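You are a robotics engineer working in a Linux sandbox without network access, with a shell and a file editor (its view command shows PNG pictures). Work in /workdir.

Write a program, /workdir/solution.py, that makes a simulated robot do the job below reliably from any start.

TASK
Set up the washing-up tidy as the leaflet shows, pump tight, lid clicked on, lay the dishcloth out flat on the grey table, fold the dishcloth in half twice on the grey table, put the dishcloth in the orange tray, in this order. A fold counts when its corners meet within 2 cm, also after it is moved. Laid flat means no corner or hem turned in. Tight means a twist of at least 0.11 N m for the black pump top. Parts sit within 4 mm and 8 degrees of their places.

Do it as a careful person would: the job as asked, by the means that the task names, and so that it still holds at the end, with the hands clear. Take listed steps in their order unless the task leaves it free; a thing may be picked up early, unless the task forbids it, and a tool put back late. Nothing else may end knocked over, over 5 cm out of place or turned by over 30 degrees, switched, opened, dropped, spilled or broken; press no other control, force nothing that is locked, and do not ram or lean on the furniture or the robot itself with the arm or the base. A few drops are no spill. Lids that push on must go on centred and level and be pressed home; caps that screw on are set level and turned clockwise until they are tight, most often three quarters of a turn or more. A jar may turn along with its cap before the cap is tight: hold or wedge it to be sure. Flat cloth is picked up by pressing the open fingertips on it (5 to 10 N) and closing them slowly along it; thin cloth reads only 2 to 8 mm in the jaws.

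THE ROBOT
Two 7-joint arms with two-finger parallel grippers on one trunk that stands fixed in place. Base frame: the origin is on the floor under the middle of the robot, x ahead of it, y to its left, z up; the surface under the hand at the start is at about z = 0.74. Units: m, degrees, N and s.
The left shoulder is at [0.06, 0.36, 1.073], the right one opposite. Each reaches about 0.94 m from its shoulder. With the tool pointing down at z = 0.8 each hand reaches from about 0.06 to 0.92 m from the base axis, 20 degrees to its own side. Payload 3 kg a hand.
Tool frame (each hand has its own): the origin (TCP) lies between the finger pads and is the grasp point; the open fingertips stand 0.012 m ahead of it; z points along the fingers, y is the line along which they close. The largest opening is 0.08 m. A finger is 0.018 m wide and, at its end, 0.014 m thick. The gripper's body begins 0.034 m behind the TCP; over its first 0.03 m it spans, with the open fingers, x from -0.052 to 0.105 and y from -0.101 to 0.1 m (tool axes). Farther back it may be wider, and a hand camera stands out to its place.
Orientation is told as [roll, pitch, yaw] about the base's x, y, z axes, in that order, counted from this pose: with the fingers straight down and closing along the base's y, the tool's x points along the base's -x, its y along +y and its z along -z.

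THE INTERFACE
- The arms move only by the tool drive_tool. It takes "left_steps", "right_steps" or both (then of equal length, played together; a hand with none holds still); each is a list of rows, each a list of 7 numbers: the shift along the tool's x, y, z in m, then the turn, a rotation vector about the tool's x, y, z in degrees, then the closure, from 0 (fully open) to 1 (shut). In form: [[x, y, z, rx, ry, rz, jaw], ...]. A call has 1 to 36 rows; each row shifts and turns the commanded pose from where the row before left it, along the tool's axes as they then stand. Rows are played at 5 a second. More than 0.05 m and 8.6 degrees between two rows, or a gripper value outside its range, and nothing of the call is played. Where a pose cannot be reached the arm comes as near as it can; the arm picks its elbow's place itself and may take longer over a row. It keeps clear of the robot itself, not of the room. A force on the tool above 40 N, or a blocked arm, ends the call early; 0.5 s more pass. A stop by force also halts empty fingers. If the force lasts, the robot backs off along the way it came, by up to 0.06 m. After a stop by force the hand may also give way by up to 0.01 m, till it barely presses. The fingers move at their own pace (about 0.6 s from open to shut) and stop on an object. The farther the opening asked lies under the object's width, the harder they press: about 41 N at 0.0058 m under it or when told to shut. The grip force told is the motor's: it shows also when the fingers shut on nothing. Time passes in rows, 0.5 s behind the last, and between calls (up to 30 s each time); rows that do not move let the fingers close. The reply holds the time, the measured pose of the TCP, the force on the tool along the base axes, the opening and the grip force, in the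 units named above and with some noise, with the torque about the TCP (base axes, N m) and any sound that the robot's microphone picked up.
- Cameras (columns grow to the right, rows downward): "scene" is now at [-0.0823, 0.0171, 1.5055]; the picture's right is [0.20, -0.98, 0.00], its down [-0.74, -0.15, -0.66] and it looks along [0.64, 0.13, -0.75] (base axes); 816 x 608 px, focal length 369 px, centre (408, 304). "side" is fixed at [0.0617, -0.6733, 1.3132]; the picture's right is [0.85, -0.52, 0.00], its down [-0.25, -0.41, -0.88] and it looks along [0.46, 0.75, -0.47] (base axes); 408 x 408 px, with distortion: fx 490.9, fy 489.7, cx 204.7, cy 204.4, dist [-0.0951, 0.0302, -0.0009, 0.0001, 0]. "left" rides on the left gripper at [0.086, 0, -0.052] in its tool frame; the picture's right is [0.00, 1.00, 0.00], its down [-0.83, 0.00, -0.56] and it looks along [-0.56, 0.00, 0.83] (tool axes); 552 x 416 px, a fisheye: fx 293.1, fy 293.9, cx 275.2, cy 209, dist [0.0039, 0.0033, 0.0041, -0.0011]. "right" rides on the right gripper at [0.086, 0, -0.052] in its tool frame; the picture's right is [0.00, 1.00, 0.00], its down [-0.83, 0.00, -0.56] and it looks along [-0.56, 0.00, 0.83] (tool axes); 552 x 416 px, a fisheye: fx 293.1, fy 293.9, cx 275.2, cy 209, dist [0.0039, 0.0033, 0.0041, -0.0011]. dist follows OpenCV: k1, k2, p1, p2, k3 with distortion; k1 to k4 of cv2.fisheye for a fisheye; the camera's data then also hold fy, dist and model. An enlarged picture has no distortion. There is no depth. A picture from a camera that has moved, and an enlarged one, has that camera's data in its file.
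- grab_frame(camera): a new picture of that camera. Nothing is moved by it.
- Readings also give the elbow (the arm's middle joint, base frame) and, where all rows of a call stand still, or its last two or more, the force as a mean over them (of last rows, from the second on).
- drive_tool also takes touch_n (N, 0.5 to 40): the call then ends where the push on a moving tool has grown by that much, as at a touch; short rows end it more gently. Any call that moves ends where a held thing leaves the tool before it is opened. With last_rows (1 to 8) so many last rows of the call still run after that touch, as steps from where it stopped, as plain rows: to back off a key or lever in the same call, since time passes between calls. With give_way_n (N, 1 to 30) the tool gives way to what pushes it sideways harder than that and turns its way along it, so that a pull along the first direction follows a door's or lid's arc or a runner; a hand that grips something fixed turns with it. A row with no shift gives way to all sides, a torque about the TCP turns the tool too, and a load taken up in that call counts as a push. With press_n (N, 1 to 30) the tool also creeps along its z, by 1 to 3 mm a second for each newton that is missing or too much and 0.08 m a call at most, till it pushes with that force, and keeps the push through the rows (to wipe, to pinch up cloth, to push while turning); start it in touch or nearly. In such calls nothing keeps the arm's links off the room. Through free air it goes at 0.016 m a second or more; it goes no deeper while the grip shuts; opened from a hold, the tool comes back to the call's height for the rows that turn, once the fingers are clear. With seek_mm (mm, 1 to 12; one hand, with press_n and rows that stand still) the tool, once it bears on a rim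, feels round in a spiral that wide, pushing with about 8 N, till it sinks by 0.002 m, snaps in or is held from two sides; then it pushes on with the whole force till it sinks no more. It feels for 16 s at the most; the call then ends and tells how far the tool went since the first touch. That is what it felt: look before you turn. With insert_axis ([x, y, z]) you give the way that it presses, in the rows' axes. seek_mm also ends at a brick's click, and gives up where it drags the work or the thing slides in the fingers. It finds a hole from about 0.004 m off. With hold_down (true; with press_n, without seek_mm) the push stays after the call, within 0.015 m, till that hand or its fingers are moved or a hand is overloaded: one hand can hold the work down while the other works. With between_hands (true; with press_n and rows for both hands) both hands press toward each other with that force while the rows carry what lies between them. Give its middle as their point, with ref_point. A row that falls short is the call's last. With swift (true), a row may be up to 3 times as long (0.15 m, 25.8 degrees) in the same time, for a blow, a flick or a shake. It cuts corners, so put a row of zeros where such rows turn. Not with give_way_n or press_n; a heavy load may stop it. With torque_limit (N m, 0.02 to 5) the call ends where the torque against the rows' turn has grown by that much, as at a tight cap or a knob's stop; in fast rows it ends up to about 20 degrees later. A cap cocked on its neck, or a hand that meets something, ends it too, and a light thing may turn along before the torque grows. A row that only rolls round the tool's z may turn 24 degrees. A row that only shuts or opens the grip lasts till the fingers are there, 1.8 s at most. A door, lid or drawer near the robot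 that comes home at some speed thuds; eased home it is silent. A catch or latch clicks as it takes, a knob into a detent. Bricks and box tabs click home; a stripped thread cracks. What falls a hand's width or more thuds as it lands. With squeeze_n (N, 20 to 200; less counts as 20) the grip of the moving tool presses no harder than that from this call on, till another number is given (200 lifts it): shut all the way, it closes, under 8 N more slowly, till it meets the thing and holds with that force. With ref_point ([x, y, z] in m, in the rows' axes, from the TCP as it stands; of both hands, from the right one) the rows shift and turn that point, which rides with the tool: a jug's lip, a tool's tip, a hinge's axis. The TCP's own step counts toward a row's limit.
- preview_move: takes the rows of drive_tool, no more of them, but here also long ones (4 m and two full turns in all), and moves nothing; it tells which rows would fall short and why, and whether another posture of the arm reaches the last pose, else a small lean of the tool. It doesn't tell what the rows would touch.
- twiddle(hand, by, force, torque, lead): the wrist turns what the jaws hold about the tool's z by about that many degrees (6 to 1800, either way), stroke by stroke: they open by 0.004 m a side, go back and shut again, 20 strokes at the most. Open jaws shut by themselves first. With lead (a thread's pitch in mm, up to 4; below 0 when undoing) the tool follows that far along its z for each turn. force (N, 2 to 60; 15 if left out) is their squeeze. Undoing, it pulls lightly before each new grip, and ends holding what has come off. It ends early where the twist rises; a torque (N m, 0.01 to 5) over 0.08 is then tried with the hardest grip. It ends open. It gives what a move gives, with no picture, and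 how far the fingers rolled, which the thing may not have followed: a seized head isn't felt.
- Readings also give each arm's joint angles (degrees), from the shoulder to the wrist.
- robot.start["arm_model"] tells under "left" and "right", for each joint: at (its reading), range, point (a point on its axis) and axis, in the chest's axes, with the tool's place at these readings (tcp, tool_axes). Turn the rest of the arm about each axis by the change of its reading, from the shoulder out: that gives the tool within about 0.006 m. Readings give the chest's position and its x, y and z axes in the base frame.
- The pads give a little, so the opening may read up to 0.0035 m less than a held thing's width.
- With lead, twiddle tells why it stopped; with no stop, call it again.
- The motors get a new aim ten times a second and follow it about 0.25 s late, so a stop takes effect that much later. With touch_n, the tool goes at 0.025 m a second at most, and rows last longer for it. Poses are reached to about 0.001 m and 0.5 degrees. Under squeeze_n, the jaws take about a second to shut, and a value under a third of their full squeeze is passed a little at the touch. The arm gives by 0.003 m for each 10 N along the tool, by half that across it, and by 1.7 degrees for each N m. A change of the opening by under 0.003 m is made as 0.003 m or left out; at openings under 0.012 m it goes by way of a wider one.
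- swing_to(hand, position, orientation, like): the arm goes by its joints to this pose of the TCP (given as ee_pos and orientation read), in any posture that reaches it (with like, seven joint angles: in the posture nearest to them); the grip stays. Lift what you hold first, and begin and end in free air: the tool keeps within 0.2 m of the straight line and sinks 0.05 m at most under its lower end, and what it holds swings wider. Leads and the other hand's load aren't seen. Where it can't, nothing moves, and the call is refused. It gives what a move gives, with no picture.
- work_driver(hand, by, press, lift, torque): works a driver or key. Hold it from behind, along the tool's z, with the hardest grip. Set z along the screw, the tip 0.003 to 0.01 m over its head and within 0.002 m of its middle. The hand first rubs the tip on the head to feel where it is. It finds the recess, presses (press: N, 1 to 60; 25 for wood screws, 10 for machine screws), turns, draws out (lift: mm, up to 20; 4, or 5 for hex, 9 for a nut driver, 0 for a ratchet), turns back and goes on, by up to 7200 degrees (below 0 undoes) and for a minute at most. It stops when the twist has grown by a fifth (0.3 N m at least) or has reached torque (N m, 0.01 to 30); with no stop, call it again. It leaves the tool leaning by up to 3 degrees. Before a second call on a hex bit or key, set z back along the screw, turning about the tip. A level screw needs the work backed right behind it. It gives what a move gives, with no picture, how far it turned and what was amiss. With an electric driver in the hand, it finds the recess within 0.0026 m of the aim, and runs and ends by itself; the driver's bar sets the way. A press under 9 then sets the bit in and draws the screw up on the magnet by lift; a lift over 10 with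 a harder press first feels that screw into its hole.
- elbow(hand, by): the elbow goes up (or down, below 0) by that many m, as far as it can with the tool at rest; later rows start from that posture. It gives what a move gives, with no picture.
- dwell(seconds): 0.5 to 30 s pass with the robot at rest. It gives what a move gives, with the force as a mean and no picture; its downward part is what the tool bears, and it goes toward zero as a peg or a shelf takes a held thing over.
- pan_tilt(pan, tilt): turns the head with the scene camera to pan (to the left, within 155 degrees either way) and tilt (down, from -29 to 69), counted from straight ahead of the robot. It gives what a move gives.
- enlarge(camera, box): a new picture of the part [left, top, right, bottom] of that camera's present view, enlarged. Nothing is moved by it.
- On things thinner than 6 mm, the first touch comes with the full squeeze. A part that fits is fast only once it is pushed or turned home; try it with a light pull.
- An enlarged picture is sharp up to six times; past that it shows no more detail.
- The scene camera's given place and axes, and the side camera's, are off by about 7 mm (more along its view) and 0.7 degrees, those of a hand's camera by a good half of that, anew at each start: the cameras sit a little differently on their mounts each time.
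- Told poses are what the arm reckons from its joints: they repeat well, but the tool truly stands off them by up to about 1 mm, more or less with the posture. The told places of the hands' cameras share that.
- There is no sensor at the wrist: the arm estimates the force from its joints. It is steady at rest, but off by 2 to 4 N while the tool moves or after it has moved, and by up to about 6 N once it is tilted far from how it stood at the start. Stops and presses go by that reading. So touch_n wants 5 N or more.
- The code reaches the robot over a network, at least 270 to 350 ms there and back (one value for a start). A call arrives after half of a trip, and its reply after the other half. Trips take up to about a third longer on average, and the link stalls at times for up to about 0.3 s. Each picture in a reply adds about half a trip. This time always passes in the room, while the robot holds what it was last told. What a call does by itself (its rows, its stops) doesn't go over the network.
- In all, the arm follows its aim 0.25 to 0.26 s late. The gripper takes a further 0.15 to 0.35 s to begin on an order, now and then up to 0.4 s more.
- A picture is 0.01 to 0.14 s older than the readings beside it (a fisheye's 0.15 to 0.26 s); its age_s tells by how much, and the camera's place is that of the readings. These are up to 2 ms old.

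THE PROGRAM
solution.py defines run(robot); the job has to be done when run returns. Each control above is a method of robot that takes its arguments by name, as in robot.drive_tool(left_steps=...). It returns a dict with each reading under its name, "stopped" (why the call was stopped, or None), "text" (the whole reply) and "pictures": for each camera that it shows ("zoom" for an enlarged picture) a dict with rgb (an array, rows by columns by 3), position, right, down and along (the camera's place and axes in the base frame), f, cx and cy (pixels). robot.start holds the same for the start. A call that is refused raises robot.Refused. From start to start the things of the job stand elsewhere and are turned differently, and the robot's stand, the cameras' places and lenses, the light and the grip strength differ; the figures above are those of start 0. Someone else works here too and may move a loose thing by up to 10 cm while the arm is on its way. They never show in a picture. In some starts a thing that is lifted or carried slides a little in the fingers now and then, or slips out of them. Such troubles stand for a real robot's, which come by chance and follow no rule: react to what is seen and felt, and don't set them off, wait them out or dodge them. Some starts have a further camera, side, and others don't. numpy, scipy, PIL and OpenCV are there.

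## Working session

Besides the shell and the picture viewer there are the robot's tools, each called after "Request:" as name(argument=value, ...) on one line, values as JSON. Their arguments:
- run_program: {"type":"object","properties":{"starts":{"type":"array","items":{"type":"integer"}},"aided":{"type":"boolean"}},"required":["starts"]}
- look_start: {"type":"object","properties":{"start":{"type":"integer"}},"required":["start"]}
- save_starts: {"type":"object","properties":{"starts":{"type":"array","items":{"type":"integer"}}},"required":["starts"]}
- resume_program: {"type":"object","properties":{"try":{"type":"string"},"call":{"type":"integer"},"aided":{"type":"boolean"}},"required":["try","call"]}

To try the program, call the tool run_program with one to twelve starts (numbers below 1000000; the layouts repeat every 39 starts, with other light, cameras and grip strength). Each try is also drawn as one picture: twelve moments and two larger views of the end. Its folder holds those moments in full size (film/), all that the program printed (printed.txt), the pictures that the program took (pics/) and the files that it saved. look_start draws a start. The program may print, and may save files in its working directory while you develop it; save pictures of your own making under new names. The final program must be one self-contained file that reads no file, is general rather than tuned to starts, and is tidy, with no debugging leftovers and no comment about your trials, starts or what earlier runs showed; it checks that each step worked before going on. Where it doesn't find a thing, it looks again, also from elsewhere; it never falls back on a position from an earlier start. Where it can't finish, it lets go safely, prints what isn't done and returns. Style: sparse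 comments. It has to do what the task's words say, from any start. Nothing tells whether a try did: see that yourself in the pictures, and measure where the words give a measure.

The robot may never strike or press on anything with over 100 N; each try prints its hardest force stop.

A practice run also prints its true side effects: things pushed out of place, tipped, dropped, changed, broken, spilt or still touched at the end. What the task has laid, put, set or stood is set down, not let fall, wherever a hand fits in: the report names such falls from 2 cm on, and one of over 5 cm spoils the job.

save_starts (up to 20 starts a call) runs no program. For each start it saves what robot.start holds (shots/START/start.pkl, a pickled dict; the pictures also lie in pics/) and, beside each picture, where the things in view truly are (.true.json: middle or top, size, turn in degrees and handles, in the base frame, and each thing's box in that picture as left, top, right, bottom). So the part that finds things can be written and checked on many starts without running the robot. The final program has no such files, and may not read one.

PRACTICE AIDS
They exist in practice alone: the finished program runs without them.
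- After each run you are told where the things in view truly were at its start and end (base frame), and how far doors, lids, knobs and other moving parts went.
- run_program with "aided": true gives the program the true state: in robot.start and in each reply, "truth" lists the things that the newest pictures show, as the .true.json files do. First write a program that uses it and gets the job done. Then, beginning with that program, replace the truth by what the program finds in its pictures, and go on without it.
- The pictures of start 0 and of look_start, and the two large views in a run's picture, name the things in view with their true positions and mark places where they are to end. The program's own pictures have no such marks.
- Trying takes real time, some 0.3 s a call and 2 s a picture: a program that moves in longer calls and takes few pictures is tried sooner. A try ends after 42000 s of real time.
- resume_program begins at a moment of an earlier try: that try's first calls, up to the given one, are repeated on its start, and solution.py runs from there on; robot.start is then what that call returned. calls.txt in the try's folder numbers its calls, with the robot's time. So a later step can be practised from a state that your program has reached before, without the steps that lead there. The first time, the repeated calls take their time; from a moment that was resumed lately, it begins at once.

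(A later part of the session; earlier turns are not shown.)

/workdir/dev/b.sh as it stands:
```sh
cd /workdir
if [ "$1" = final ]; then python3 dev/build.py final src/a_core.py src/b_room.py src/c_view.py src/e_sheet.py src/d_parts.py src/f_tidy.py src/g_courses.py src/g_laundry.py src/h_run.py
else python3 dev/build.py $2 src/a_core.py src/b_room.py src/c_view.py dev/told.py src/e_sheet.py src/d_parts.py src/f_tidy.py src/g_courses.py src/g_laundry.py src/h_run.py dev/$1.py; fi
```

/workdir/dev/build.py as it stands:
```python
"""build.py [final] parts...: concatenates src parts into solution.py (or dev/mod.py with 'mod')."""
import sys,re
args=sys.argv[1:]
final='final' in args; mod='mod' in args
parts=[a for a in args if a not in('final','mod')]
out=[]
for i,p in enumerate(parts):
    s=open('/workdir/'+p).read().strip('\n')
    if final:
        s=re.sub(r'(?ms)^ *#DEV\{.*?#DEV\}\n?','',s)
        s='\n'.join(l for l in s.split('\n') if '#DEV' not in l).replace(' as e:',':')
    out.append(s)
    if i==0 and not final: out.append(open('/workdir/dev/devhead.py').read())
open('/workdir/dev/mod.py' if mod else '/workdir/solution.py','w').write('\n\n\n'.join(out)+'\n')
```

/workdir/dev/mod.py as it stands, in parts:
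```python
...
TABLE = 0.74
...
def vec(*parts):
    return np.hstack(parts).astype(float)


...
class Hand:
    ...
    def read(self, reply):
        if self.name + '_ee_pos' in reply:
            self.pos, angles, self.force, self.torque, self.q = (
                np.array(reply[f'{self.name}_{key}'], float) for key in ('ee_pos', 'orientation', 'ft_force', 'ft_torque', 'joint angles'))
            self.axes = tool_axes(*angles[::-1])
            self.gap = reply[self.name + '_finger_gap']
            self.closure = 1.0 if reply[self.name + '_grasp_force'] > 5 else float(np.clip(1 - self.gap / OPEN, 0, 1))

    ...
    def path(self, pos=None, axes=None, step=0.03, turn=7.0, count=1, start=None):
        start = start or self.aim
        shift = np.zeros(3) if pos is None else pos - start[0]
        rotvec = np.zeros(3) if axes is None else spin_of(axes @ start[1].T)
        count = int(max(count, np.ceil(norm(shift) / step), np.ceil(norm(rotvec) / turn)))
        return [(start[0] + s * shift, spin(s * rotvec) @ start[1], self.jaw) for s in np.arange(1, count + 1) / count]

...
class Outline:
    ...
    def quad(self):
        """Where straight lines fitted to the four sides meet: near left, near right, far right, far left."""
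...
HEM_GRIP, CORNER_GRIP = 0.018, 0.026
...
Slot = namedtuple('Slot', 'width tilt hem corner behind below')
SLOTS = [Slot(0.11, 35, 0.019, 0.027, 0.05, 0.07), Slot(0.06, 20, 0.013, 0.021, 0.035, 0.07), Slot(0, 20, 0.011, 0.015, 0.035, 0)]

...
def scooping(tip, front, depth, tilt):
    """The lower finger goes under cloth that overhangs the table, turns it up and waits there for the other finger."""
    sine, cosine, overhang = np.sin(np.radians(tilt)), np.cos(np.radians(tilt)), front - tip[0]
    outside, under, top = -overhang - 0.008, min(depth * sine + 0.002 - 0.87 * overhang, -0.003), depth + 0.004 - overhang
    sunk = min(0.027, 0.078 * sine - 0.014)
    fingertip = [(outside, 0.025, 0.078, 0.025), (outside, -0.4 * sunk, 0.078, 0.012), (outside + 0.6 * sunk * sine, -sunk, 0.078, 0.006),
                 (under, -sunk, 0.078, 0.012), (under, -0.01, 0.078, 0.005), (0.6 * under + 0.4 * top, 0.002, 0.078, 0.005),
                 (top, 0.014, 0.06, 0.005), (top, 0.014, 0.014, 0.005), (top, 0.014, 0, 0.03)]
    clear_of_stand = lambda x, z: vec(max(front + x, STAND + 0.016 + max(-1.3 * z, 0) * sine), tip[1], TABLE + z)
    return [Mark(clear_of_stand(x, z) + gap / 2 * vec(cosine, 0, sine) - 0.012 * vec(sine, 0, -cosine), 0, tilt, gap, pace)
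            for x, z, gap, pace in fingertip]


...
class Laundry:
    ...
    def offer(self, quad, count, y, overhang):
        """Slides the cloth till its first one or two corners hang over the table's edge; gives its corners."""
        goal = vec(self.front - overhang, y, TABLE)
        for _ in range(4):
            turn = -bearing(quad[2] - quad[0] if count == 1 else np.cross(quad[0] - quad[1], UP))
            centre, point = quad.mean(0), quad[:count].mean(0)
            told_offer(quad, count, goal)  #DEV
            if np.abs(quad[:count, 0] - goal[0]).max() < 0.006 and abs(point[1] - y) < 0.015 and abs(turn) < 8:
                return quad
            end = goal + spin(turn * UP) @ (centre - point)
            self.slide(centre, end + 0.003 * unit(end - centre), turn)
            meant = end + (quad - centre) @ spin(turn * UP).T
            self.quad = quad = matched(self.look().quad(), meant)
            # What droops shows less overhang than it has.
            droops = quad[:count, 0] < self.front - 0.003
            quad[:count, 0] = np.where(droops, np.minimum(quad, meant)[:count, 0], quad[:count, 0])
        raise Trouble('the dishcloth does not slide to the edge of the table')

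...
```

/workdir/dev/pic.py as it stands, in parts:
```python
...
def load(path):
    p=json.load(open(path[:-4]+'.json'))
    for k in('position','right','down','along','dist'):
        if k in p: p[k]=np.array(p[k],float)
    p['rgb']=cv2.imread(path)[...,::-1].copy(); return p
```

```bash
cd /workdir; grep -nE "STOW" runs/059_start1073/log.txt | head -2; awk '/STOW/{f=1} f' runs/059_start1073/log.txt | grep -E "PLAN|HELD|SCOOPED|SHAPE|CLOTH|SLIP|SHORT" | cut -c1-220; ls runs/059_start1073/pics | tail -4; for r in 059_start412 059_start417 059_start416; do awk '/STOW/{f=1} f' runs/$r/log.txt | grep -E "SCOOPED|SHAPE" | cut -c1-220; done
```

```text
933:STOW
   PLAN right 1.4 (-30, np.float64(0.0))
CLOTH 57 share 0.27 open 0.27 top 19 (176   24  5) (187   39 10) (180   37  8) (177   30  6) | 19 8 8 6 max 19 
   PLAN left 7.3 (array([ 0.274 , -0.2216,  0.76  ]), np.float64(19.3744655593401))
   PLAN left 3.4 -19.265787959325053
   SHORT
   SHORT
   SHORT
   HELD [0.0054]
   SCOOPED [[-20, 6, 16], [-5, 8, 29], [2, 1, -11], [6, 3, -24]] span 0
CLOTH 58 share 0.26 open 0.26 top 33 (278 -137  6) (276 -137 30) (271 -134 14) (294 -150  8) | 24 17 29 21 max 31 
   SHAPE sides [141. 169. 136. 172.] errors [ 2. -1. -4. -6.] moved [[-17.0, 13.0], [-22.0, 9.0], [-21.0, 4.0], [-19.0, 1.0]] fill 1.01
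675_scene.json
675_scene.png
679_zoom.json
679_zoom.png
   SCOOPED [[-10, 5, 16], [-9, 3, 16], [-9, 0, 10], [-8, 1, 11]] span 0
   SHAPE sides [136. 169. 136. 169.] errors [-4. -3. -2.  0.] moved [[-6.0, 0.0], [-3.0, 4.0], [-6.0, 3.0], [-6.0, 1.0]] fill 1.02
   SCOOPED [[-9, 5, 13], [-9, -1, 10], [-8, 5, 12], [-6, 3, 5]] span 0
   SHAPE sides [139. 168. 134. 169.] errors [-1.  1. -4. -6.] moved [[-2.0, 1.0], [-9.0, -1.0], [-8.0, 0.0], [-6.0, -3.0]] fill 1.02
   SCOOPED [[-8, 6, 15], [-8, 5, 13], [-7, 1, 11], [-6, -2, 7]] span 0
   SHAPE sides [140. 168. 136. 168.] errors [-2. -1. -3. -5.] moved [[-1.0, 6.0], [11.0, 7.0], [11.0, 24.0], [-4.0, 23.0]] fill 1.02
```

```bash
cd /workdir; awk '/PLAN left 3.4 -19/{f=1} f' runs/059_start1073/log.txt | head -22 | cut -c1-260; grep -B6 -A2 REPLAN runs/059_start1073/log.txt | cut -c1-260 | head -30; grep -n "def trace" -A16 dev/build.py dev/*.py | head -30
```

```text
   PLAN left 3.4 -19.265787959325053
  #612 t1533.5 drive[1]  L[0.3825,-0.1689,1.1642] o[-0.1,12.0,-74.8] F[2.7,0.7,2.0] T[0.07,0.24,0.24] g0.0781  
  #613 t1537.0 swing  L[0.2082,0.0281,0.8598] o[19.9,0.0,-89.9] F[1.1,0.3,1.2] T[-0.07,0.33,-0.01] g0.0781  
  #614 t1538.7 drive[4]  L[0.2091,0.0277,0.7896] o[19.9,0.1,-89.9] F[1.3,-0.8,2.1] T[0.11,0.41,0.1] g0.0781  
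  #615 t1540.5 drive[3] {'touch_n': 10} L[0.2096,0.0278,0.771] o[19.9,0.1,-89.9] F[1.1,0.1,2.7] T[-0.06,0.43,0.02] g0.0781  
   SHORT
  #616 t1541.7 drive[5] {'touch_n': 10} L[0.2106,0.0283,0.7693] o[19.9,0.1,-89.9] F[0.7,0.5,3.2] T[-0.18,0.49,0.01] g0.0781  
   SHORT
  #617 t1543.2 drive[2] {'touch_n': 10} L[0.2178,0.0281,0.755] o[19.9,0.1,-89.9] F[1.2,-0.9,3.6] T[-0.06,0.29,0.22] g0.0781  
   SHORT
  #618 t1547.0 drive[12]  L[0.2008,0.0279,0.7653] o[20.2,-0.4,-90.4] F[2.7,-1.1,2.8] T[0.09,0.33,0.15] g0.0054  
   HELD [0.0054]
  #619 t-1.0 grab_ {'camera': 'scene'}   
   SCOOPED [[-20, 6, 16], [-5, 8, 29], [2, 1, -11], [6, 3, -24]] span 0
  #620 t1555.6 drive[36]  L[0.3854,-0.1829,0.8626] o[29.8,-1.8,-109.2] F[1.3,-0.4,1.8] T[-0.03,0.49,0.16] g0.0053  
  #621 t1560.7 drive[20]  L[0.263,-0.1399,0.8614] o[35.1,0.0,-109.5] F[2.2,-0.8,0.3] T[-0.27,0.31,-0.03] g0.0261  
  #622 t1564.0 swing  L[0.4476,-0.1834,1.1306] o[-0.1,22.0,0.1] F[1.8,0.2,1.5] T[-0.23,0.34,-0.01] g0.0261  
  #623 t-1.0 enlar {'camera': 'left', 'box': [110, 0, 440, 295]}   {'1.20 times; it has an f, cx and cy of its own': ''}
CLOTH 58 share 0.26 open 0.26 top 33 (278 -137  6) (276 -137 30) (271 -134 14) (294 -150  8) | 24 17 29 21 max 31 
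   SHAPE sides [141. 169. 136. 172.] errors [ 2. -1. -4. -6.] moved [[-17.0, 13.0], [-22.0, 9.0], [-21.0, 4.0], [-19.0, 1.0]] fill 1.01
DONE laying out, folding and stowing the dishcloth
DONE setting up the tidy
   SHORT
  #445 t1146.9 drive[2] {'touch_n': 10} L[0.2205,0.0397,0.7526] o[20.2,0.2,-90.3] F[1.1,-0.5,1.5] T[0.01,0.31,0.27] g0.0781 R[0.2205,-0.0967,0.7518] o[-20.1,0.1,90.0] F[0.8,-0.2,1.5] T[-0.01,0.04,0.01] g0.0780  
  #446 t1150.2 drive[12]  L[0.1959,0.0397,0.7655] o[20.2,0.0,-90.3] F[2.4,0.2,1.6] T[-0.08,0.27,0.19] g0.0022 R[0.1978,-0.0972,0.765] o[-19.9,-0.4,90.0] F[2.1,-0.6,1.0] T[0.06,0.09,0.04] g0.0018  
   HELD [0.0022, 0.0018]
  #447 t-1.0 grab_ {'camera': 'scene'}   
   SCOOPED [[-21, 54, -29], [-12, -199, -19], [311, 69, -18], [317, -201, -15]] span 137
   REPLAN
   PLAN both 49.1 (-90, (0, 0), 25) (90, (0, 0), 25) apart -0.104
TROUBLE the hands cannot do that together
--
  #507 t1296.1 drive[2] {'touch_n': 10} L[0.2213,0.043,0.7522] o[20.1,0.1,-90.2] F[0.5,0.3,3.1] T[-0.33,0.4,0.04] g0.0780 R[0.2162,-0.0826,0.756] o[-19.9,0.0,89.9] F[1.0,0.0,1.6] T[-0.12,0.17,-0.02] g0.0781  
   SHORT
  #508 t1299.9 drive[12]  L[0.1973,0.044,0.765] o[20.2,-0.4,-89.9] F[3.0,0.3,2.3] T[-0.03,0.57,0.12] g0.0024 R[0.193,-0.0829,0.7652] o[-20.3,-0.1,89.9] F[1.6,1.4,1.4] T[-0.17,0.15,0.02] g0.0042  
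   HELD [0.0024, 0.0042]
  #509 t-1.0 grab_ {'camera': 'scene'}   
   SCOOPED [[-2, 1, 4], [0, 16, 0], [255, -16, -19], [258, -21, -18]] span 127
   REPLAN
   PLAN both 48.4 (-90, (0, 0), 25) (90, (0, 0), 25) apart -0.100
TROUBLE the hands cannot do that together
--
   SHORT
  #547 t1381.5 drive[2] {'touch_n': 10} L[0.2211,0.0411,0.7526] o[20.0,-0.1,-90.1] F[1.9,0.1,1.9] T[-0.01,0.42,0.07] g0.0785 R[0.2199,-0.0848,0.7533] o[-20.0,0.1,90.0] F[1.5,0.3,1.7] T[-0.12,0.1,0.05] g0.0781  
  #548 t1384.8 drive[12]  L[0.1976,0.0417,0.7657] o[20.0,-0.2,-90.2] F[1.4,0.7,2.0] T[-0.02,0.21,-0.02] g0.0027 R[0.1966,-0.0853,0.767] o[-20.1,0.0,90.0] F[2.5,-0.3,2.3] T[0.07,0.23,0.08] g0.0030  
   HELD [0.0027, 0.003]
  #549 t-1.0 grab_ {'camera': 'scene'}   
   SCOOPED [[-3, 1, 6], [-2, 13, 6], [250, 22, -20], [253, 17, -19]] span 127
   REPLAN
   PLAN both 48.3 (-90, (0, 0), 25) (90, (0, 0), 25) apart -0.098
TROUBLE the hands cannot do that together
dev/devhead.py:10:def trace(body, control, arguments, reply):
dev/devhead.py-11-    _LOG['n'] += 1
dev/devhead.py-12-    for t in reply.get('truth', []) or []:
dev/devhead.py-13-        _LOG['truth'][t['name']] = t
dev/devhead.py-14-    opts = {k: (np.round(v, 3).tolist() if isinstance(v, (list, float)) else v) for k, v in arguments.items() if not k.endswith('_steps') and k not in ('like', 'position', 'orientation', 'hand', 'insert_axis')}
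dev/devhead.py-15-    hands = [h for h in (body.left, body.right) if h.name + '_steps' in arguments or arguments.get('hand') == h.name]
dev/devhead.py-16-    n = [len(v) for k, v in arguments.items() if k.endswith('_steps')][:1]
dev/devhead.py-17-    known = ('stopped', 'text', 't', 'chest position', 'chest axes', 'head pan, tilt', 'pictures', 'truth', 'taken')
dev/devhead.py-18-    extra = {k: v for k, v in reply.items() if k not in known and not k.startswith(('left', 'right', 'stopped'))}
dev/devhead.py-19-    s = ' '.join('%s%s o%s F%s T%s g%.4f' % (h.name[0].upper(), h.pos.tolist(), reply[h.name + '_orientation'], h.force.tolist(), np.round(h.torque, 2).tolist(), h.gap) for h in hands if h.name + '_ee_pos' in reply)
dev/devhead.py-20-    extra.update({k[-10:]: v for k, v in reply.items() if k.endswith('mean force') and any(k.startswith(h.name) for h in hands) and 'press_n' in arguments})
dev/devhead.py-21-    log('  #%d t%.1f %s%s %s %s %s %s' % (_LOG['n'], reply.get('t', -1), control[:5], n or '', opts or '', s.replace(', ', ','), 'STOP:' + reply['stopped'].split('; the comm')[0].replace('stopped in ', '').replace('the force on the tool changed by as much as was asked', 'touch') if reply.get('stopped') else '', extra or ''))
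dev/devhead.py-22-    _LOG['rec'].append((control, arguments, {k: v for k, v in reply.items() if k != 'pictures'}))
dev/devhead.py-23-    if 'runs' in os.getcwd():
dev/devhead.py-24-        with open('rec.pkl', 'ab') as f: pickle.dump(_LOG['rec'][-1], f)
dev/devhead.py-25-    if reply.get('t', 0) > _LOG.get('cap', 1e9): raise TimeoutError('cap')
dev/devhead.py-26-def resumed(robot):
--
dev/mod.py:479:def trace(body, control, arguments, reply):
dev/mod.py-480-    _LOG['n'] += 1
dev/mod.py-481-    for t in reply.get('truth', []) or []:
dev/mod.py-482-        _LOG['truth'][t['name']] = t
dev/mod.py-483-    opts = {k: (np.round(v, 3).tolist() if isinstance(v, (list, float)) else v) for k, v in arguments.items() if not k.endswith('_steps') and k not in ('like', 'position', 'orientation', 'hand', 'insert_axis')}
dev/mod.py-484-    hands = [h for h in (body.left, body.right) if h.name + '_steps' in arguments or arguments.get('hand') == h.name]
dev/mod.py-485-    n = [len(v) for k, v in arguments.items() if k.endswith('_steps')][:1]
dev/mod.py-486-    known = ('stopped', 'text', 't', 'chest position', 'chest axes', 'head pan, tilt', 'pictures', 'truth', 'taken')
dev/mod.py-487-    extra = {k: v for k, v in reply.items() if k not in known and not k.startswith(('left', 'right', 'stopped'))}
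dev/mod.py-488-    s = ' '.join('%s%s o%s F%s T%s g%.4f' % (h.name[0].upper(), h.pos.tolist(), reply[h.name + '_orientation'], h.force.tolist(), np.round(h.torque, 2).tolist(), h.gap) for h in hands if h.name + '_ee_pos' in reply)
dev/mod.py-489-    extra.update({k[-10:]: v for k, v in reply.items() if k.endswith('mean force') and any(k.startswith(h.name) for h in hands) and 'press_n' in arguments})
dev/mod.py-490-    log('  #%d t%.1f %s%s %s %s %s %s' % (_LOG['n'], reply.get('t', -1), control[:5], n or '', opts or '', s.replace(', ', ','), 'STOP:' + reply['stopped'].split('; the comm')[0].replace('stopped in ', '').replace('the force on the tool changed by as much as was asked', 'touch') if reply.get('stopped') else '', extra or ''))
```

```bash
cd /workdir; python3 - <<'E'
import pickle,glob,collections,re,numpy as np
def recs(r):
    out=[]
    with open(f'runs/{r}/rec.pkl','rb') as f:
        while True:
            try: out.append(pickle.load(f))
            except EOFError: return out
for r in ('059_start1073','059_start1034'):
    R=recs(r); n=0
    for i,(c,a,rep) in enumerate(R):
        ks=[k for k in rep if 'out of reach' in k]
        if ks and n<12:
            n+=1
            print(r[-4:],i+1,[ (k+': '+str(rep[k]))[:250] for k in ks])
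            for h in ('left','right'):
                if h+'_steps' in a: print('      ',h,R[i-1][2].get(h+'_joint angles'),'->',rep[h+'_joint angles'],rep[h+'_elbow'])
E
grep -c SHORT runs/05[5-9]*/log.txt | grep -v ':0'
```

```text
1073 203 ["left hand out of reach, approached as far as the arm can: row 3 (row 3: the arm would meet the robot's body; short by 0.01 m and 0.0 degrees)", "right hand out of reach, approached as far as the arm can: row 3 (row 3: the arm would meet the robot's body; short by 0.01 m and 0.0 degrees)"]
       left [54.4, 10.4, 5.7, 158.3, -87.6, 18.2, 55.7] -> [58.2, 14.5, 1.7, 156.0, -93.4, 17.6, 61.8] [0.1421, 0.2231, 1.3582]
       right [55.4, 6.2, 4.0, 164.7, -74.1, 23.2, 43.2] -> [55.4, 11.1, 3.1, 162.3, -80.4, 22.7, 49.2] [0.137, -0.2409, 1.3669]
1073 204 ["left hand out of reach, approached as far as the arm can: row 1 (row 1: the arm would meet the robot's body; short by 0.003 m and 0.0 degrees)", "right hand out of reach, approached as far as the arm can: row 1 (row 1: the arm would meet the robot's body; short by 0.004 m and 0.0 degrees)"]
       left [58.2, 14.5, 1.7, 156.0, -93.4, 17.6, 61.8] -> [58.1, 15.0, 1.6, 155.7, -94.1, 17.5, 62.4] [0.1429, 0.2219, 1.3572]
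       right [55.4, 11.1, 3.1, 162.3, -80.4, 22.7, 49.2] -> [55.4, 11.3, 3.1, 162.2, -80.8, 22.7, 49.5] [0.1371, -0.24, 1.367]
1073 205 ["left hand out of reach, approached as far as the arm can: row 2 (row 2: the arm would meet the robot's body; short by 0.004 m and 0.0 degrees)", "right hand out of reach, approached as far as the arm can: row 2 (row 2: the arm would meet the robot's body; short by 0.004 m and 0.0 degrees)"]
       left [58.1, 15.0, 1.6, 155.7, -94.1, 17.5, 62.4] -> [57.6, 18.6, 1.2, 153.3, -97.6, 17.6, 65.0] [0.1552, 0.2079, 1.3459]
       right [55.4, 11.3, 3.1, 162.2, -80.8, 22.7, 49.5] -> [54.9, 15.8, 1.9, 159.5, -86.4, 22.3, 53.8] [0.1529, -0.223, 1.3551]
1073 240 ["left hand out of reach, approached as far as the arm can: row 3 (row 3: the arm would meet the robot's body; short by 0.01 m and 0.0 degrees)", "right hand out of reach, approached as far as the arm can: row 3 (row 3: the arm would meet the robot's body; short by 0.01 m and 0.0 degrees)"]
       left [55.9, 10.3, 4.1, 158.6, -87.6, 18.0, 55.9] -> [55.9, 14.8, 3.8, 156.0, -93.8, 18.1, 62.1] [0.145, 0.2241, 1.3581]
       right [56.7, 6.5, 2.9, 164.5, -74.1, 23.2, 43.6] -> [56.7, 11.5, 2.0, 162.0, -80.8, 22.6, 49.9] [0.137, -0.238, 1.366]
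1073 241 ["left hand out of reach, approached as far as the arm can: row 1 (row 1: the arm would meet the robot's body; short by 0.004 m and 0.0 degrees)", "right hand out of reach, approached as far as the arm can: row 1 (row 1: the arm would meet the robot's body; short by 0.004 m and 0.0 degrees)"]
       left [55.9, 14.8, 3.8, 156.0, -93.8, 18.1, 62.1] -> [55.9, 15.0, 3.8, 155.9, -94.1, 18.2, 62.4] [0.146, 0.2229, 1.357]
       right [56.7, 11.5, 2.0, 162.0, -80.8, 22.6, 49.9] -> [56.7, 11.5, 2.0, 162.0, -80.8, 22.6, 49.9] [0.137, -0.238, 1.366]
1073 242 ["right hand out of reach, approached as far as the arm can: row 2 (row 2: the arm would meet the robot's body; short by 0.006 m and 0.0 degrees)"]
       left [55.9, 15.0, 3.8, 155.9, -94.1, 18.2, 62.4] -> [124.0, 39.2, -59.3, 157.2, -65.9, -15.2, 49.0] [-0.0112, 0.1281, 1.2911]
       right [56.7, 11.5, 2.0, 162.0, -80.8, 22.6, 49.9] -> [56.1, 15.2, 1.0, 159.8, -84.9, 21.8, 52.7] [0.1493, -0.224, 1.3561]
1073 288 ["left hand out of reach, approached as far as the arm can: row 3 (row 3: the arm would meet the robot's body; short by 0.01 m and 0.0 degrees)", "right hand out of reach, approached as far as the arm can: row 3 (row 3: the arm would meet the robot's body; short by 0.01 m and 0.0 degrees)"]
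       left [55.2, 9.9, 4.3, 159.1, -88.3, 18.1, 56.3] -> [55.3, 14.4, 4.1, 156.6, -94.6, 18.3, 62.6] [0.1452, 0.2262, 1.3592]
       right [56.1, 6.3, 3.1, 164.8, -73.9, 22.9, 42.7] -> [56.1, 11.3, 2.2, 162.2, -80.6, 22.3, 49.0] [0.1372, -0.2401, 1.3668]
1073 289 ["left hand out of reach, approached as far as the arm can: row 1 (row 1: the arm would meet the robot's body; short by 0.003 m and 0.0 degrees)"]
       left [55.3, 14.4, 4.1, 156.6, -94.6, 18.3, 62.6] -> [55.2, 15.1, 4.0, 156.2, -96.0, 18.3, 63.4] [0.148, 0.2241, 1.3569]
       right [56.1, 11.3, 2.2, 162.2, -80.6, 22.3, 49.0] -> [56.1, 11.9, 2.1, 162.0, -81.3, 22.2, 49.7] [0.139, -0.2369, 1.3649]
1073 322 ["left hand out of reach, approached as far as the arm can: row 3 (row 3: the arm would meet the robot's body; short by 0.01 m and 0.0 degrees)", "right hand out of reach, approached as far as the arm can: row 3 (row 3: the arm would meet the robot's body; short by 0.01 m and 0.0 degrees)"]
       left [55.6, 11.1, 5.6, 157.2, -84.3, 18.6, 53.5] -> [59.5, 15.4, 1.4, 154.7, -90.3, 17.7, 59.6] [0.141, 0.218, 1.3559]
       right [51.9, 7.6, 4.0, 162.8, -96.9, 17.0, 61.5] -> [51.7, 13.0, 4.3, 159.8, -104.1, 17.9, 69.1] [0.149, -0.237, 1.3618]
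1073 323 ["left hand out of reach, approached as far as the arm can: row 1 (row 1: the arm would meet the robot's body; short by 0.005 m and 0.0 degrees)", "right hand out of reach, approached as far as the arm can: row 1 (row 1: the arm would meet the robot's body; short by 0.004 m and 0.0 degrees)"]
       left [59.5, 15.4, 1.4, 154.7, -90.3, 17.7, 59.6] -> [59.5, 15.4, 1.4, 154.7, -90.2, 17.7, 59.6] [0.141, 0.218, 1.3559]
       right [51.7, 13.0, 4.3, 159.8, -104.1, 17.9, 69.1] -> [51.7, 13.0, 4.3, 159.8, -104.1, 17.9, 69.1] [0.149, -0.237, 1.3618]
1073 356 ["left hand out of reach, approached as far as the arm can: row 3 (row 3: the arm would meet the robot's body; short by 0.01 m and 0.0 degrees)", "right hand out of reach, approached as far as the arm can: row 3 (row 3: the arm would meet the robot's body; short by 0.01 m and 0.0 degrees)"]
       left [56.6, 11.1, 4.6, 157.2, -84.9, 18.6, 54.1] -> [59.4, 15.7, 1.5, 154.6, -91.2, 17.9, 60.7] [0.1421, 0.2171, 1.3549]
       right [52.4, 7.7, 3.7, 162.7, -96.6, 17.1, 61.1] -> [52.2, 12.7, 4.0, 160.0, -103.2, 17.8, 68.0] [0.1469, -0.2381, 1.3631]
1073 357 ["left hand out of reach, approached as far as the arm can: row 1 (row 1: the arm would meet the robot's body; short by 0.004 m and 0.0 degrees)", "right hand out of reach, approached as far as the arm can: row 1 (row 1: the arm would meet the robot's body; short by 0.003 m and 0.0 degrees)"]
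       left [59.4, 15.7, 1.5, 154.6, -91.2, 17.9, 60.7] -> [59.4, 15.7, 1.6, 154.6, -91.2, 18.0, 60.7] [0.1421, 0.2171, 1.3549]
       right [52.2, 12.7, 4.0, 160.0, -103.2, 17.8, 68.0] -> [52.1, 13.2, 4.0, 159.6, -103.9, 17.9, 68.7] [0.149, -0.2361, 1.3619]
1034 79 ["left hand out of reach, approached as far as the arm can: row 2 (row 2: the arm would meet the robot's body; short by 0.004 m and 0.0 degrees)"]
       left [54.9, 9.9, 4.5, 159.2, -89.5, 18.0, 57.0] -> [54.9, 13.8, 4.4, 157.1, -95.0, 18.2, 62.4] [0.1441, 0.2302, 1.36]
       right [57.1, 5.7, 4.5, 165.6, -61.7, 29.5, 34.2] -> [57.0, 10.5, 3.5, 163.6, -67.3, 28.3, 39.3] [0.1309, -0.2411, 1.3691]
1034 80 ["left hand out of reach, approached as far as the arm can: row 1 (row 1: the arm would meet the robot's body; short by 0.004 m and 0.0 degrees)", "right hand out of reach, approached as far as the arm can: row 1 (row 1: the arm would meet the robot's body; short by 0.004 m and 0.0 degrees)"]
       left [54.9, 13.8, 4.4, 157.1, -95.0, 18.2, 62.4] -> [54.8, 14.2, 4.3, 156.9, -95.5, 18.2, 62.9] [0.1459, 0.228, 1.3589]
       right [57.0, 10.5, 3.5, 163.6, -67.3, 28.3, 39.3] -> [57.0, 10.5, 3.5, 163.6, -67.4, 28.3, 39.3] [0.1309, -0.2411, 1.3691]
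1034 81 ["right hand out of reach, approached as far as the arm can: row 2 (row 2: the arm would meet the robot's body; short by 0.004 m and 0.0 degrees)"]
       left [54.8, 14.2, 4.3, 156.9, -95.5, 18.2, 62.9] -> [126.6, 43.3, -62.3, 156.4, -71.7, -19.4, 55.9] [-0.027, 0.1201, 1.2771]
       right [57.0, 10.5, 3.5, 163.6, -67.4, 28.3, 39.3] -> [56.5, 14.9, 1.6, 161.1, -72.8, 27.2, 42.8] [0.1471, -0.224, 1.357]
1034 122 ["left hand out of reach, approached as far as the arm can: row 2 (row 2: the arm would meet the robot's body; short by 0.004 m and 0.0 degrees)"]
       left [55.1, 10.2, 4.7, 158.6, -87.3, 17.8, 55.1] -> [55.1, 14.3, 4.4, 156.4, -93.1, 18.0, 60.8] [0.145, 0.227, 1.3591]
       right [55.8, 6.6, 3.5, 164.4, -73.9, 23.0, 42.9] -> [55.9, 11.2, 2.6, 162.1, -80.0, 22.4, 48.7] [0.1371, -0.24, 1.367]
1034 123 ["left hand out of reach, approached as far as the arm can: row 1 (row 1: the arm would meet the robot's body; short by 0.005 m and 0.0 degrees)", "right hand out of reach, approached as far as the arm can: row 1 (row 1: the arm would meet the robot's body; short by 0.004 m and 0.0 degrees)"]
       left [55.1, 14.3, 4.4, 156.4, -93.1, 18.0, 60.8] -> [55.2, 14.2, 4.4, 156.4, -93.0, 18.0, 60.8] [0.145, 0.227, 1.3591]
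       right [55.9, 11.2, 2.6, 162.1, -80.0, 22.4, 48.7] -> [55.9, 11.4, 2.6, 162.0, -80.4, 22.4, 49.0] [0.137, -0.2393, 1.3659]
1034 165 ["left hand out of reach, approached as far as the arm can: row 2 (row 2: the arm would meet the robot's body; short by 0.004 m and 0.0 degrees)"]
       left [55.8, 10.2, 4.3, 158.6, -87.6, 18.1, 55.8] -> [55.8, 14.2, 4.0, 156.4, -93.2, 18.3, 61.3] [0.1429, 0.227, 1.359]
       right [56.3, 6.7, 3.4, 164.2, -73.5, 23.2, 43.2] -> [56.3, 11.4, 2.5, 161.8, -79.7, 22.6, 49.0] [0.1361, -0.2389, 1.3662]
1034 166 ["left hand out of reach, approached as far as the arm can: row 1 (row 1: the arm would meet the robot's body; short by 0.004 m and 0.0 degrees)", "right hand out of reach, approached as far as the arm can: row 1 (row 1: the arm would meet the robot's body; short by 0.004 m and 0.0 degrees)"]
       left [55.8, 14.2, 4.0, 156.4, -93.2, 18.3, 61.3] -> [55.8, 14.4, 4.0, 156.2, -93.5, 18.3, 61.6] [0.1438, 0.2262, 1.359]
       right [56.3, 11.4, 2.5, 161.8, -79.7, 22.6, 49.0] -> [56.3, 11.7, 2.5, 161.7, -80.1, 22.6, 49.3] [0.1369, -0.238, 1.3659]
1034 232 ["left hand out of reach, approached as far as the arm can: row 3 (row 3: the arm would meet the robot's body; short by 0.01 m and 0.0 degrees)", "right hand out of reach, approached as far as the arm can: row 3 (row 3: the arm would meet the robot's body; short by 0.01 m and 0.0 degrees)"]
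       left [55.0, 9.7, 4.4, 159.3, -88.4, 17.9, 55.8] -> [55.0, 14.2, 4.2, 156.8, -94.6, 18.2, 62.1] [0.145, 0.2281, 1.3589]
       right [55.9, 7.0, 4.5, 163.6, -72.5, 23.7, 42.8] -> [56.0, 12.0, 3.5, 161.2, -79.2, 23.1, 49.0] [0.138, -0.236, 1.3648]
1034 233 ["left hand out of reach, approached as far as the arm can: row 1 (row 1: the arm would meet the robot's body; short by 0.005 m and 0.0 degrees)", "right hand out of reach, approached as far as the arm can: row 1 (row 1: the arm would meet the robot's body; short by 0.005 m and 0.0 degrees)"]
       left [55.0, 14.2, 4.2, 156.8, -94.6, 18.2, 62.1] -> [55.0, 14.2, 4.2, 156.8, -94.6, 18.1, 62.1] [0.145, 0.2281, 1.3589]
       right [56.0, 12.0, 3.5, 161.2, -79.2, 23.1, 49.0] -> [55.9, 11.9, 3.5, 161.2, -79.2, 23.0, 49.0] [0.138, -0.236, 1.3648]
1034 283 ["left hand out of reach, approached as far as the arm can: row 3 (row 3: the arm would meet the robot's body; short by 0.01 m and 0.0 degrees)", "right hand out of reach, approached as far as the arm can: row 3 (row 3: the arm would meet the robot's body; short by 0.01 m and 0.0 degrees)"]
       left [57.8, 7.4, 3.3, 162.8, -70.7, 23.8, 41.6] -> [57.9, 12.0, 2.4, 160.6, -76.6, 23.1, 47.1] [0.1349, 0.234, 1.3651]
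       right [54.9, 6.1, 3.8, 165.2, -75.2, 23.0, 43.7] -> [54.9, 10.8, 3.0, 162.9, -81.7, 22.5, 49.8] [0.137, -0.2429, 1.368]
1034 284 ["left hand out of reach, approached as far as the arm can: row 1 (row 1: the arm would meet the robot's body; short by 0.005 m and 0.0 degrees)", "right hand out of reach, approached as far as the arm can: row 1 (row 1: the arm would meet the robot's body; short by 0.004 m and 0.0 degrees)"]
       left [57.9, 12.0, 2.4, 160.6, -76.6, 23.1, 47.1] -> [57.9, 11.9, 2.4, 160.6, -76.5, 23.1, 47.1] [0.1349, 0.234, 1.3651]
       right [54.9, 10.8, 3.0, 162.9, -81.7, 22.5, 49.8] -> [54.9, 11.1, 2.9, 162.7, -82.0, 22.4, 50.2] [0.1379, -0.242, 1.367]
1034 380 ["left hand out of reach, approached as far as the arm can: row 3 (row 3: the arm would meet the robot's body; short by 0.01 m and 0.0 degrees)", "right hand out of reach, approached as far as the arm can: row 3 (row 3: the arm would meet the robot's body; short by 0.01 m and 0.0 degrees)"]
       left [57.8, 11.6, 3.7, 156.5, -83.3, 18.2, 52.9] -> [58.0, 15.5, 3.2, 154.3, -88.9, 18.1, 58.4] [0.1429, 0.2189, 1.3559]
       right [51.7, 7.6, 4.2, 162.8, -96.9, 17.2, 61.4] -> [51.5, 12.4, 4.5, 160.2, -103.3, 17.9, 68.1] [0.1471, -0.24, 1.3641]
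runs/059_start1034/log.txt:26
runs/059_start1073/log.txt:29
```

```bash
cd /workdir; python3 - <<'E'
p='src/g_laundry.py'; s=open(p).read()
for old,new in [
 ("STAND + 0.016 + max(-1.3 * z, 0) * sine", "STAND + 0.0215 + max(-1.6 * z, 0) * sine"),
 ("Slot(0, 20, 0.011, 0.015, 0.035, 0)", "Slot(0, 20, 0.007, 0.011, 0.035, 0)"),
 ("if np.abs(quad[:count, 0] - goal[0]).max() < 0.006 and", "if np.abs(quad[:count, 0] - goal[0]).max() < min(0.006, overhang / 2) and")]:
    assert old in s; s=s.replace(old,new)
open(p,'w').write(s)
E
sh dev/b.sh r_mix mod >/dev/null; cd dev; python3 p5.py 20 8 | cut -c1-420; python3 - <<'E'
import sys; sys.path.insert(0,'.')
from mod import *
for m in scooping(vec(.184,0,TABLE),.191,HEM_GRIP,20):
    s,c=np.sin(np.radians(20)),np.cos(np.radians(20))
    print((m.pos-m.gap/2*vec(c,0,s)+.012*vec(s,0,-c)-(0,0,TABLE)).round(4),m.gap)
E
cd ..; grep -n "def find_edges\|def edges\|STAND" src/*.py | cut -c1-170; for r in runs/059*; do grep -m2 -iE "front|edges" $r/log.txt | cut -c1-160; done
```

```text
20 0.19 0.55 0.33 t 276 cpu 9 left 7.0 (array([ 0.6225,-0.24  , 0.76  ]),(-1.2722218725854067e-14)) | T | left 0.5 (-180,(0.066)) | both 14.8 (-90,(0,0),0) (90,(-17,-6),25) apart 0.014 |    inset 40 | M | F | left 0.4 (-180,(0.068)) | both 16.0 (-90,(0,-11),25) (90,(-17,-6),12) apart 0.008 |    inset 40 | F | both 13.0 (-90,(-9,-9),25) (90,(0,11),25) apart 0.008 |    inset 26 | S | left 7.4 (array([ 0.27364642,-0.221
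20 0.19 0.55 0.275 t 38 cpu 6 left 7.0 (array([ 0.6225,-0.24  , 0.76  ]),(-1.2722218725854067e-14)) | T | left 0.5 (-180,(0.038)) | both 67.3 (-90,(17,6),25) (-90,(9,9),25) apart 0.054 | both 54.2 (-90,(9,-2),25) (90,(-25,-14),25) apart 0.013 | both 54.2 (-90,(9,-2),25) (90,(-25,-14),25) apart 0.025 | both 53.6 (-90,(17,6),25) (90,(-17,-6),25) apart -0.031 | both 52.2 (-90,(17,6),25) (90,(-17,-6),25) apart -0.061 | !
8 0.24 0.60 0.33 t 305 cpu 11 T | left 0.4 (-180,(0.066)) | both 55.0 (-90,(17,6),0) (90,(-17,-6),12) apart -0.059 | both 15.6 (-90,(9,-2),0) (90,(-9,2),12) apart 0.007 |    inset 33 | M | F | left 0.3 (-150,(0.074)) | both 11.8 (-90,(0,-11),25) (90,(0,11),25) apart 0.020 |    inset 40 | F | both 11.6 (-90,(-9,-9),25) (90,(0,11),25) apart 0.008 |    inset 27 | S
8 0.24 0.60 0.275 t 138 cpu 4 T | left 0.4 (-180,(0.038)) | both 13.0 (-90,(9,-2),25) (90,(-17,-6),25) apart 0.006 |    inset 40 | M | W | both 9.4 60 0 apart 0.087 | !!! end
[0.1815 0.     0.025 ] 0.078
[ 0.1843  0.     -0.0051] 0.078
[ 0.1884  0.     -0.0127] 0.078
[ 0.1884  0.     -0.0127] 0.078
[ 0.188  0.    -0.01 ] 0.078
[0.1952 0.     0.002 ] 0.078
[0.206 0.    0.014] 0.06
[0.206 0.    0.014] 0.014
[0.206 0.    0.014] 0
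src/a_core.py:12:STAND = 0.16  # front edge of the robot's stand, which is as high as the table
src/d_parts.py:261:    def find_edges(self, sight):
src/d_parts.py:262:        places, rise = light_steps(sight, vec(STAND + 0.015, 0.05, TABLE), heading(0), vec(0, 0.45, 0))
src/g_courses.py:59:        tops = [box(vec(x, 0, TABLE - 0.1), (1, 2, 0.2)) for x in (self.room.front + 0.5, STAND - 0.5)]
src/g_laundry.py:44:    clear_of_stand = lambda x, z: vec(max(front + x, STAND + 0.0215 + max(-1.6 * z, 0) * sine), tip[1], TABLE + z)
src/g_laundry.py:80:        self.slot = next(slot for slot in SLOTS if slot.width < self.front - STAND)
edges 0.1845 0.5515
edges 0.1930 0.5485
edges 0.1915 0.5450
edges 0.1915 0.5500
edges 0.3875 0.5505
edges 0.3910 0.5490
edges 0.2950 0.5470
edges 0.2895 0.5490
edges 0.2880 0.5490
edges 0.2915 0.5490
```

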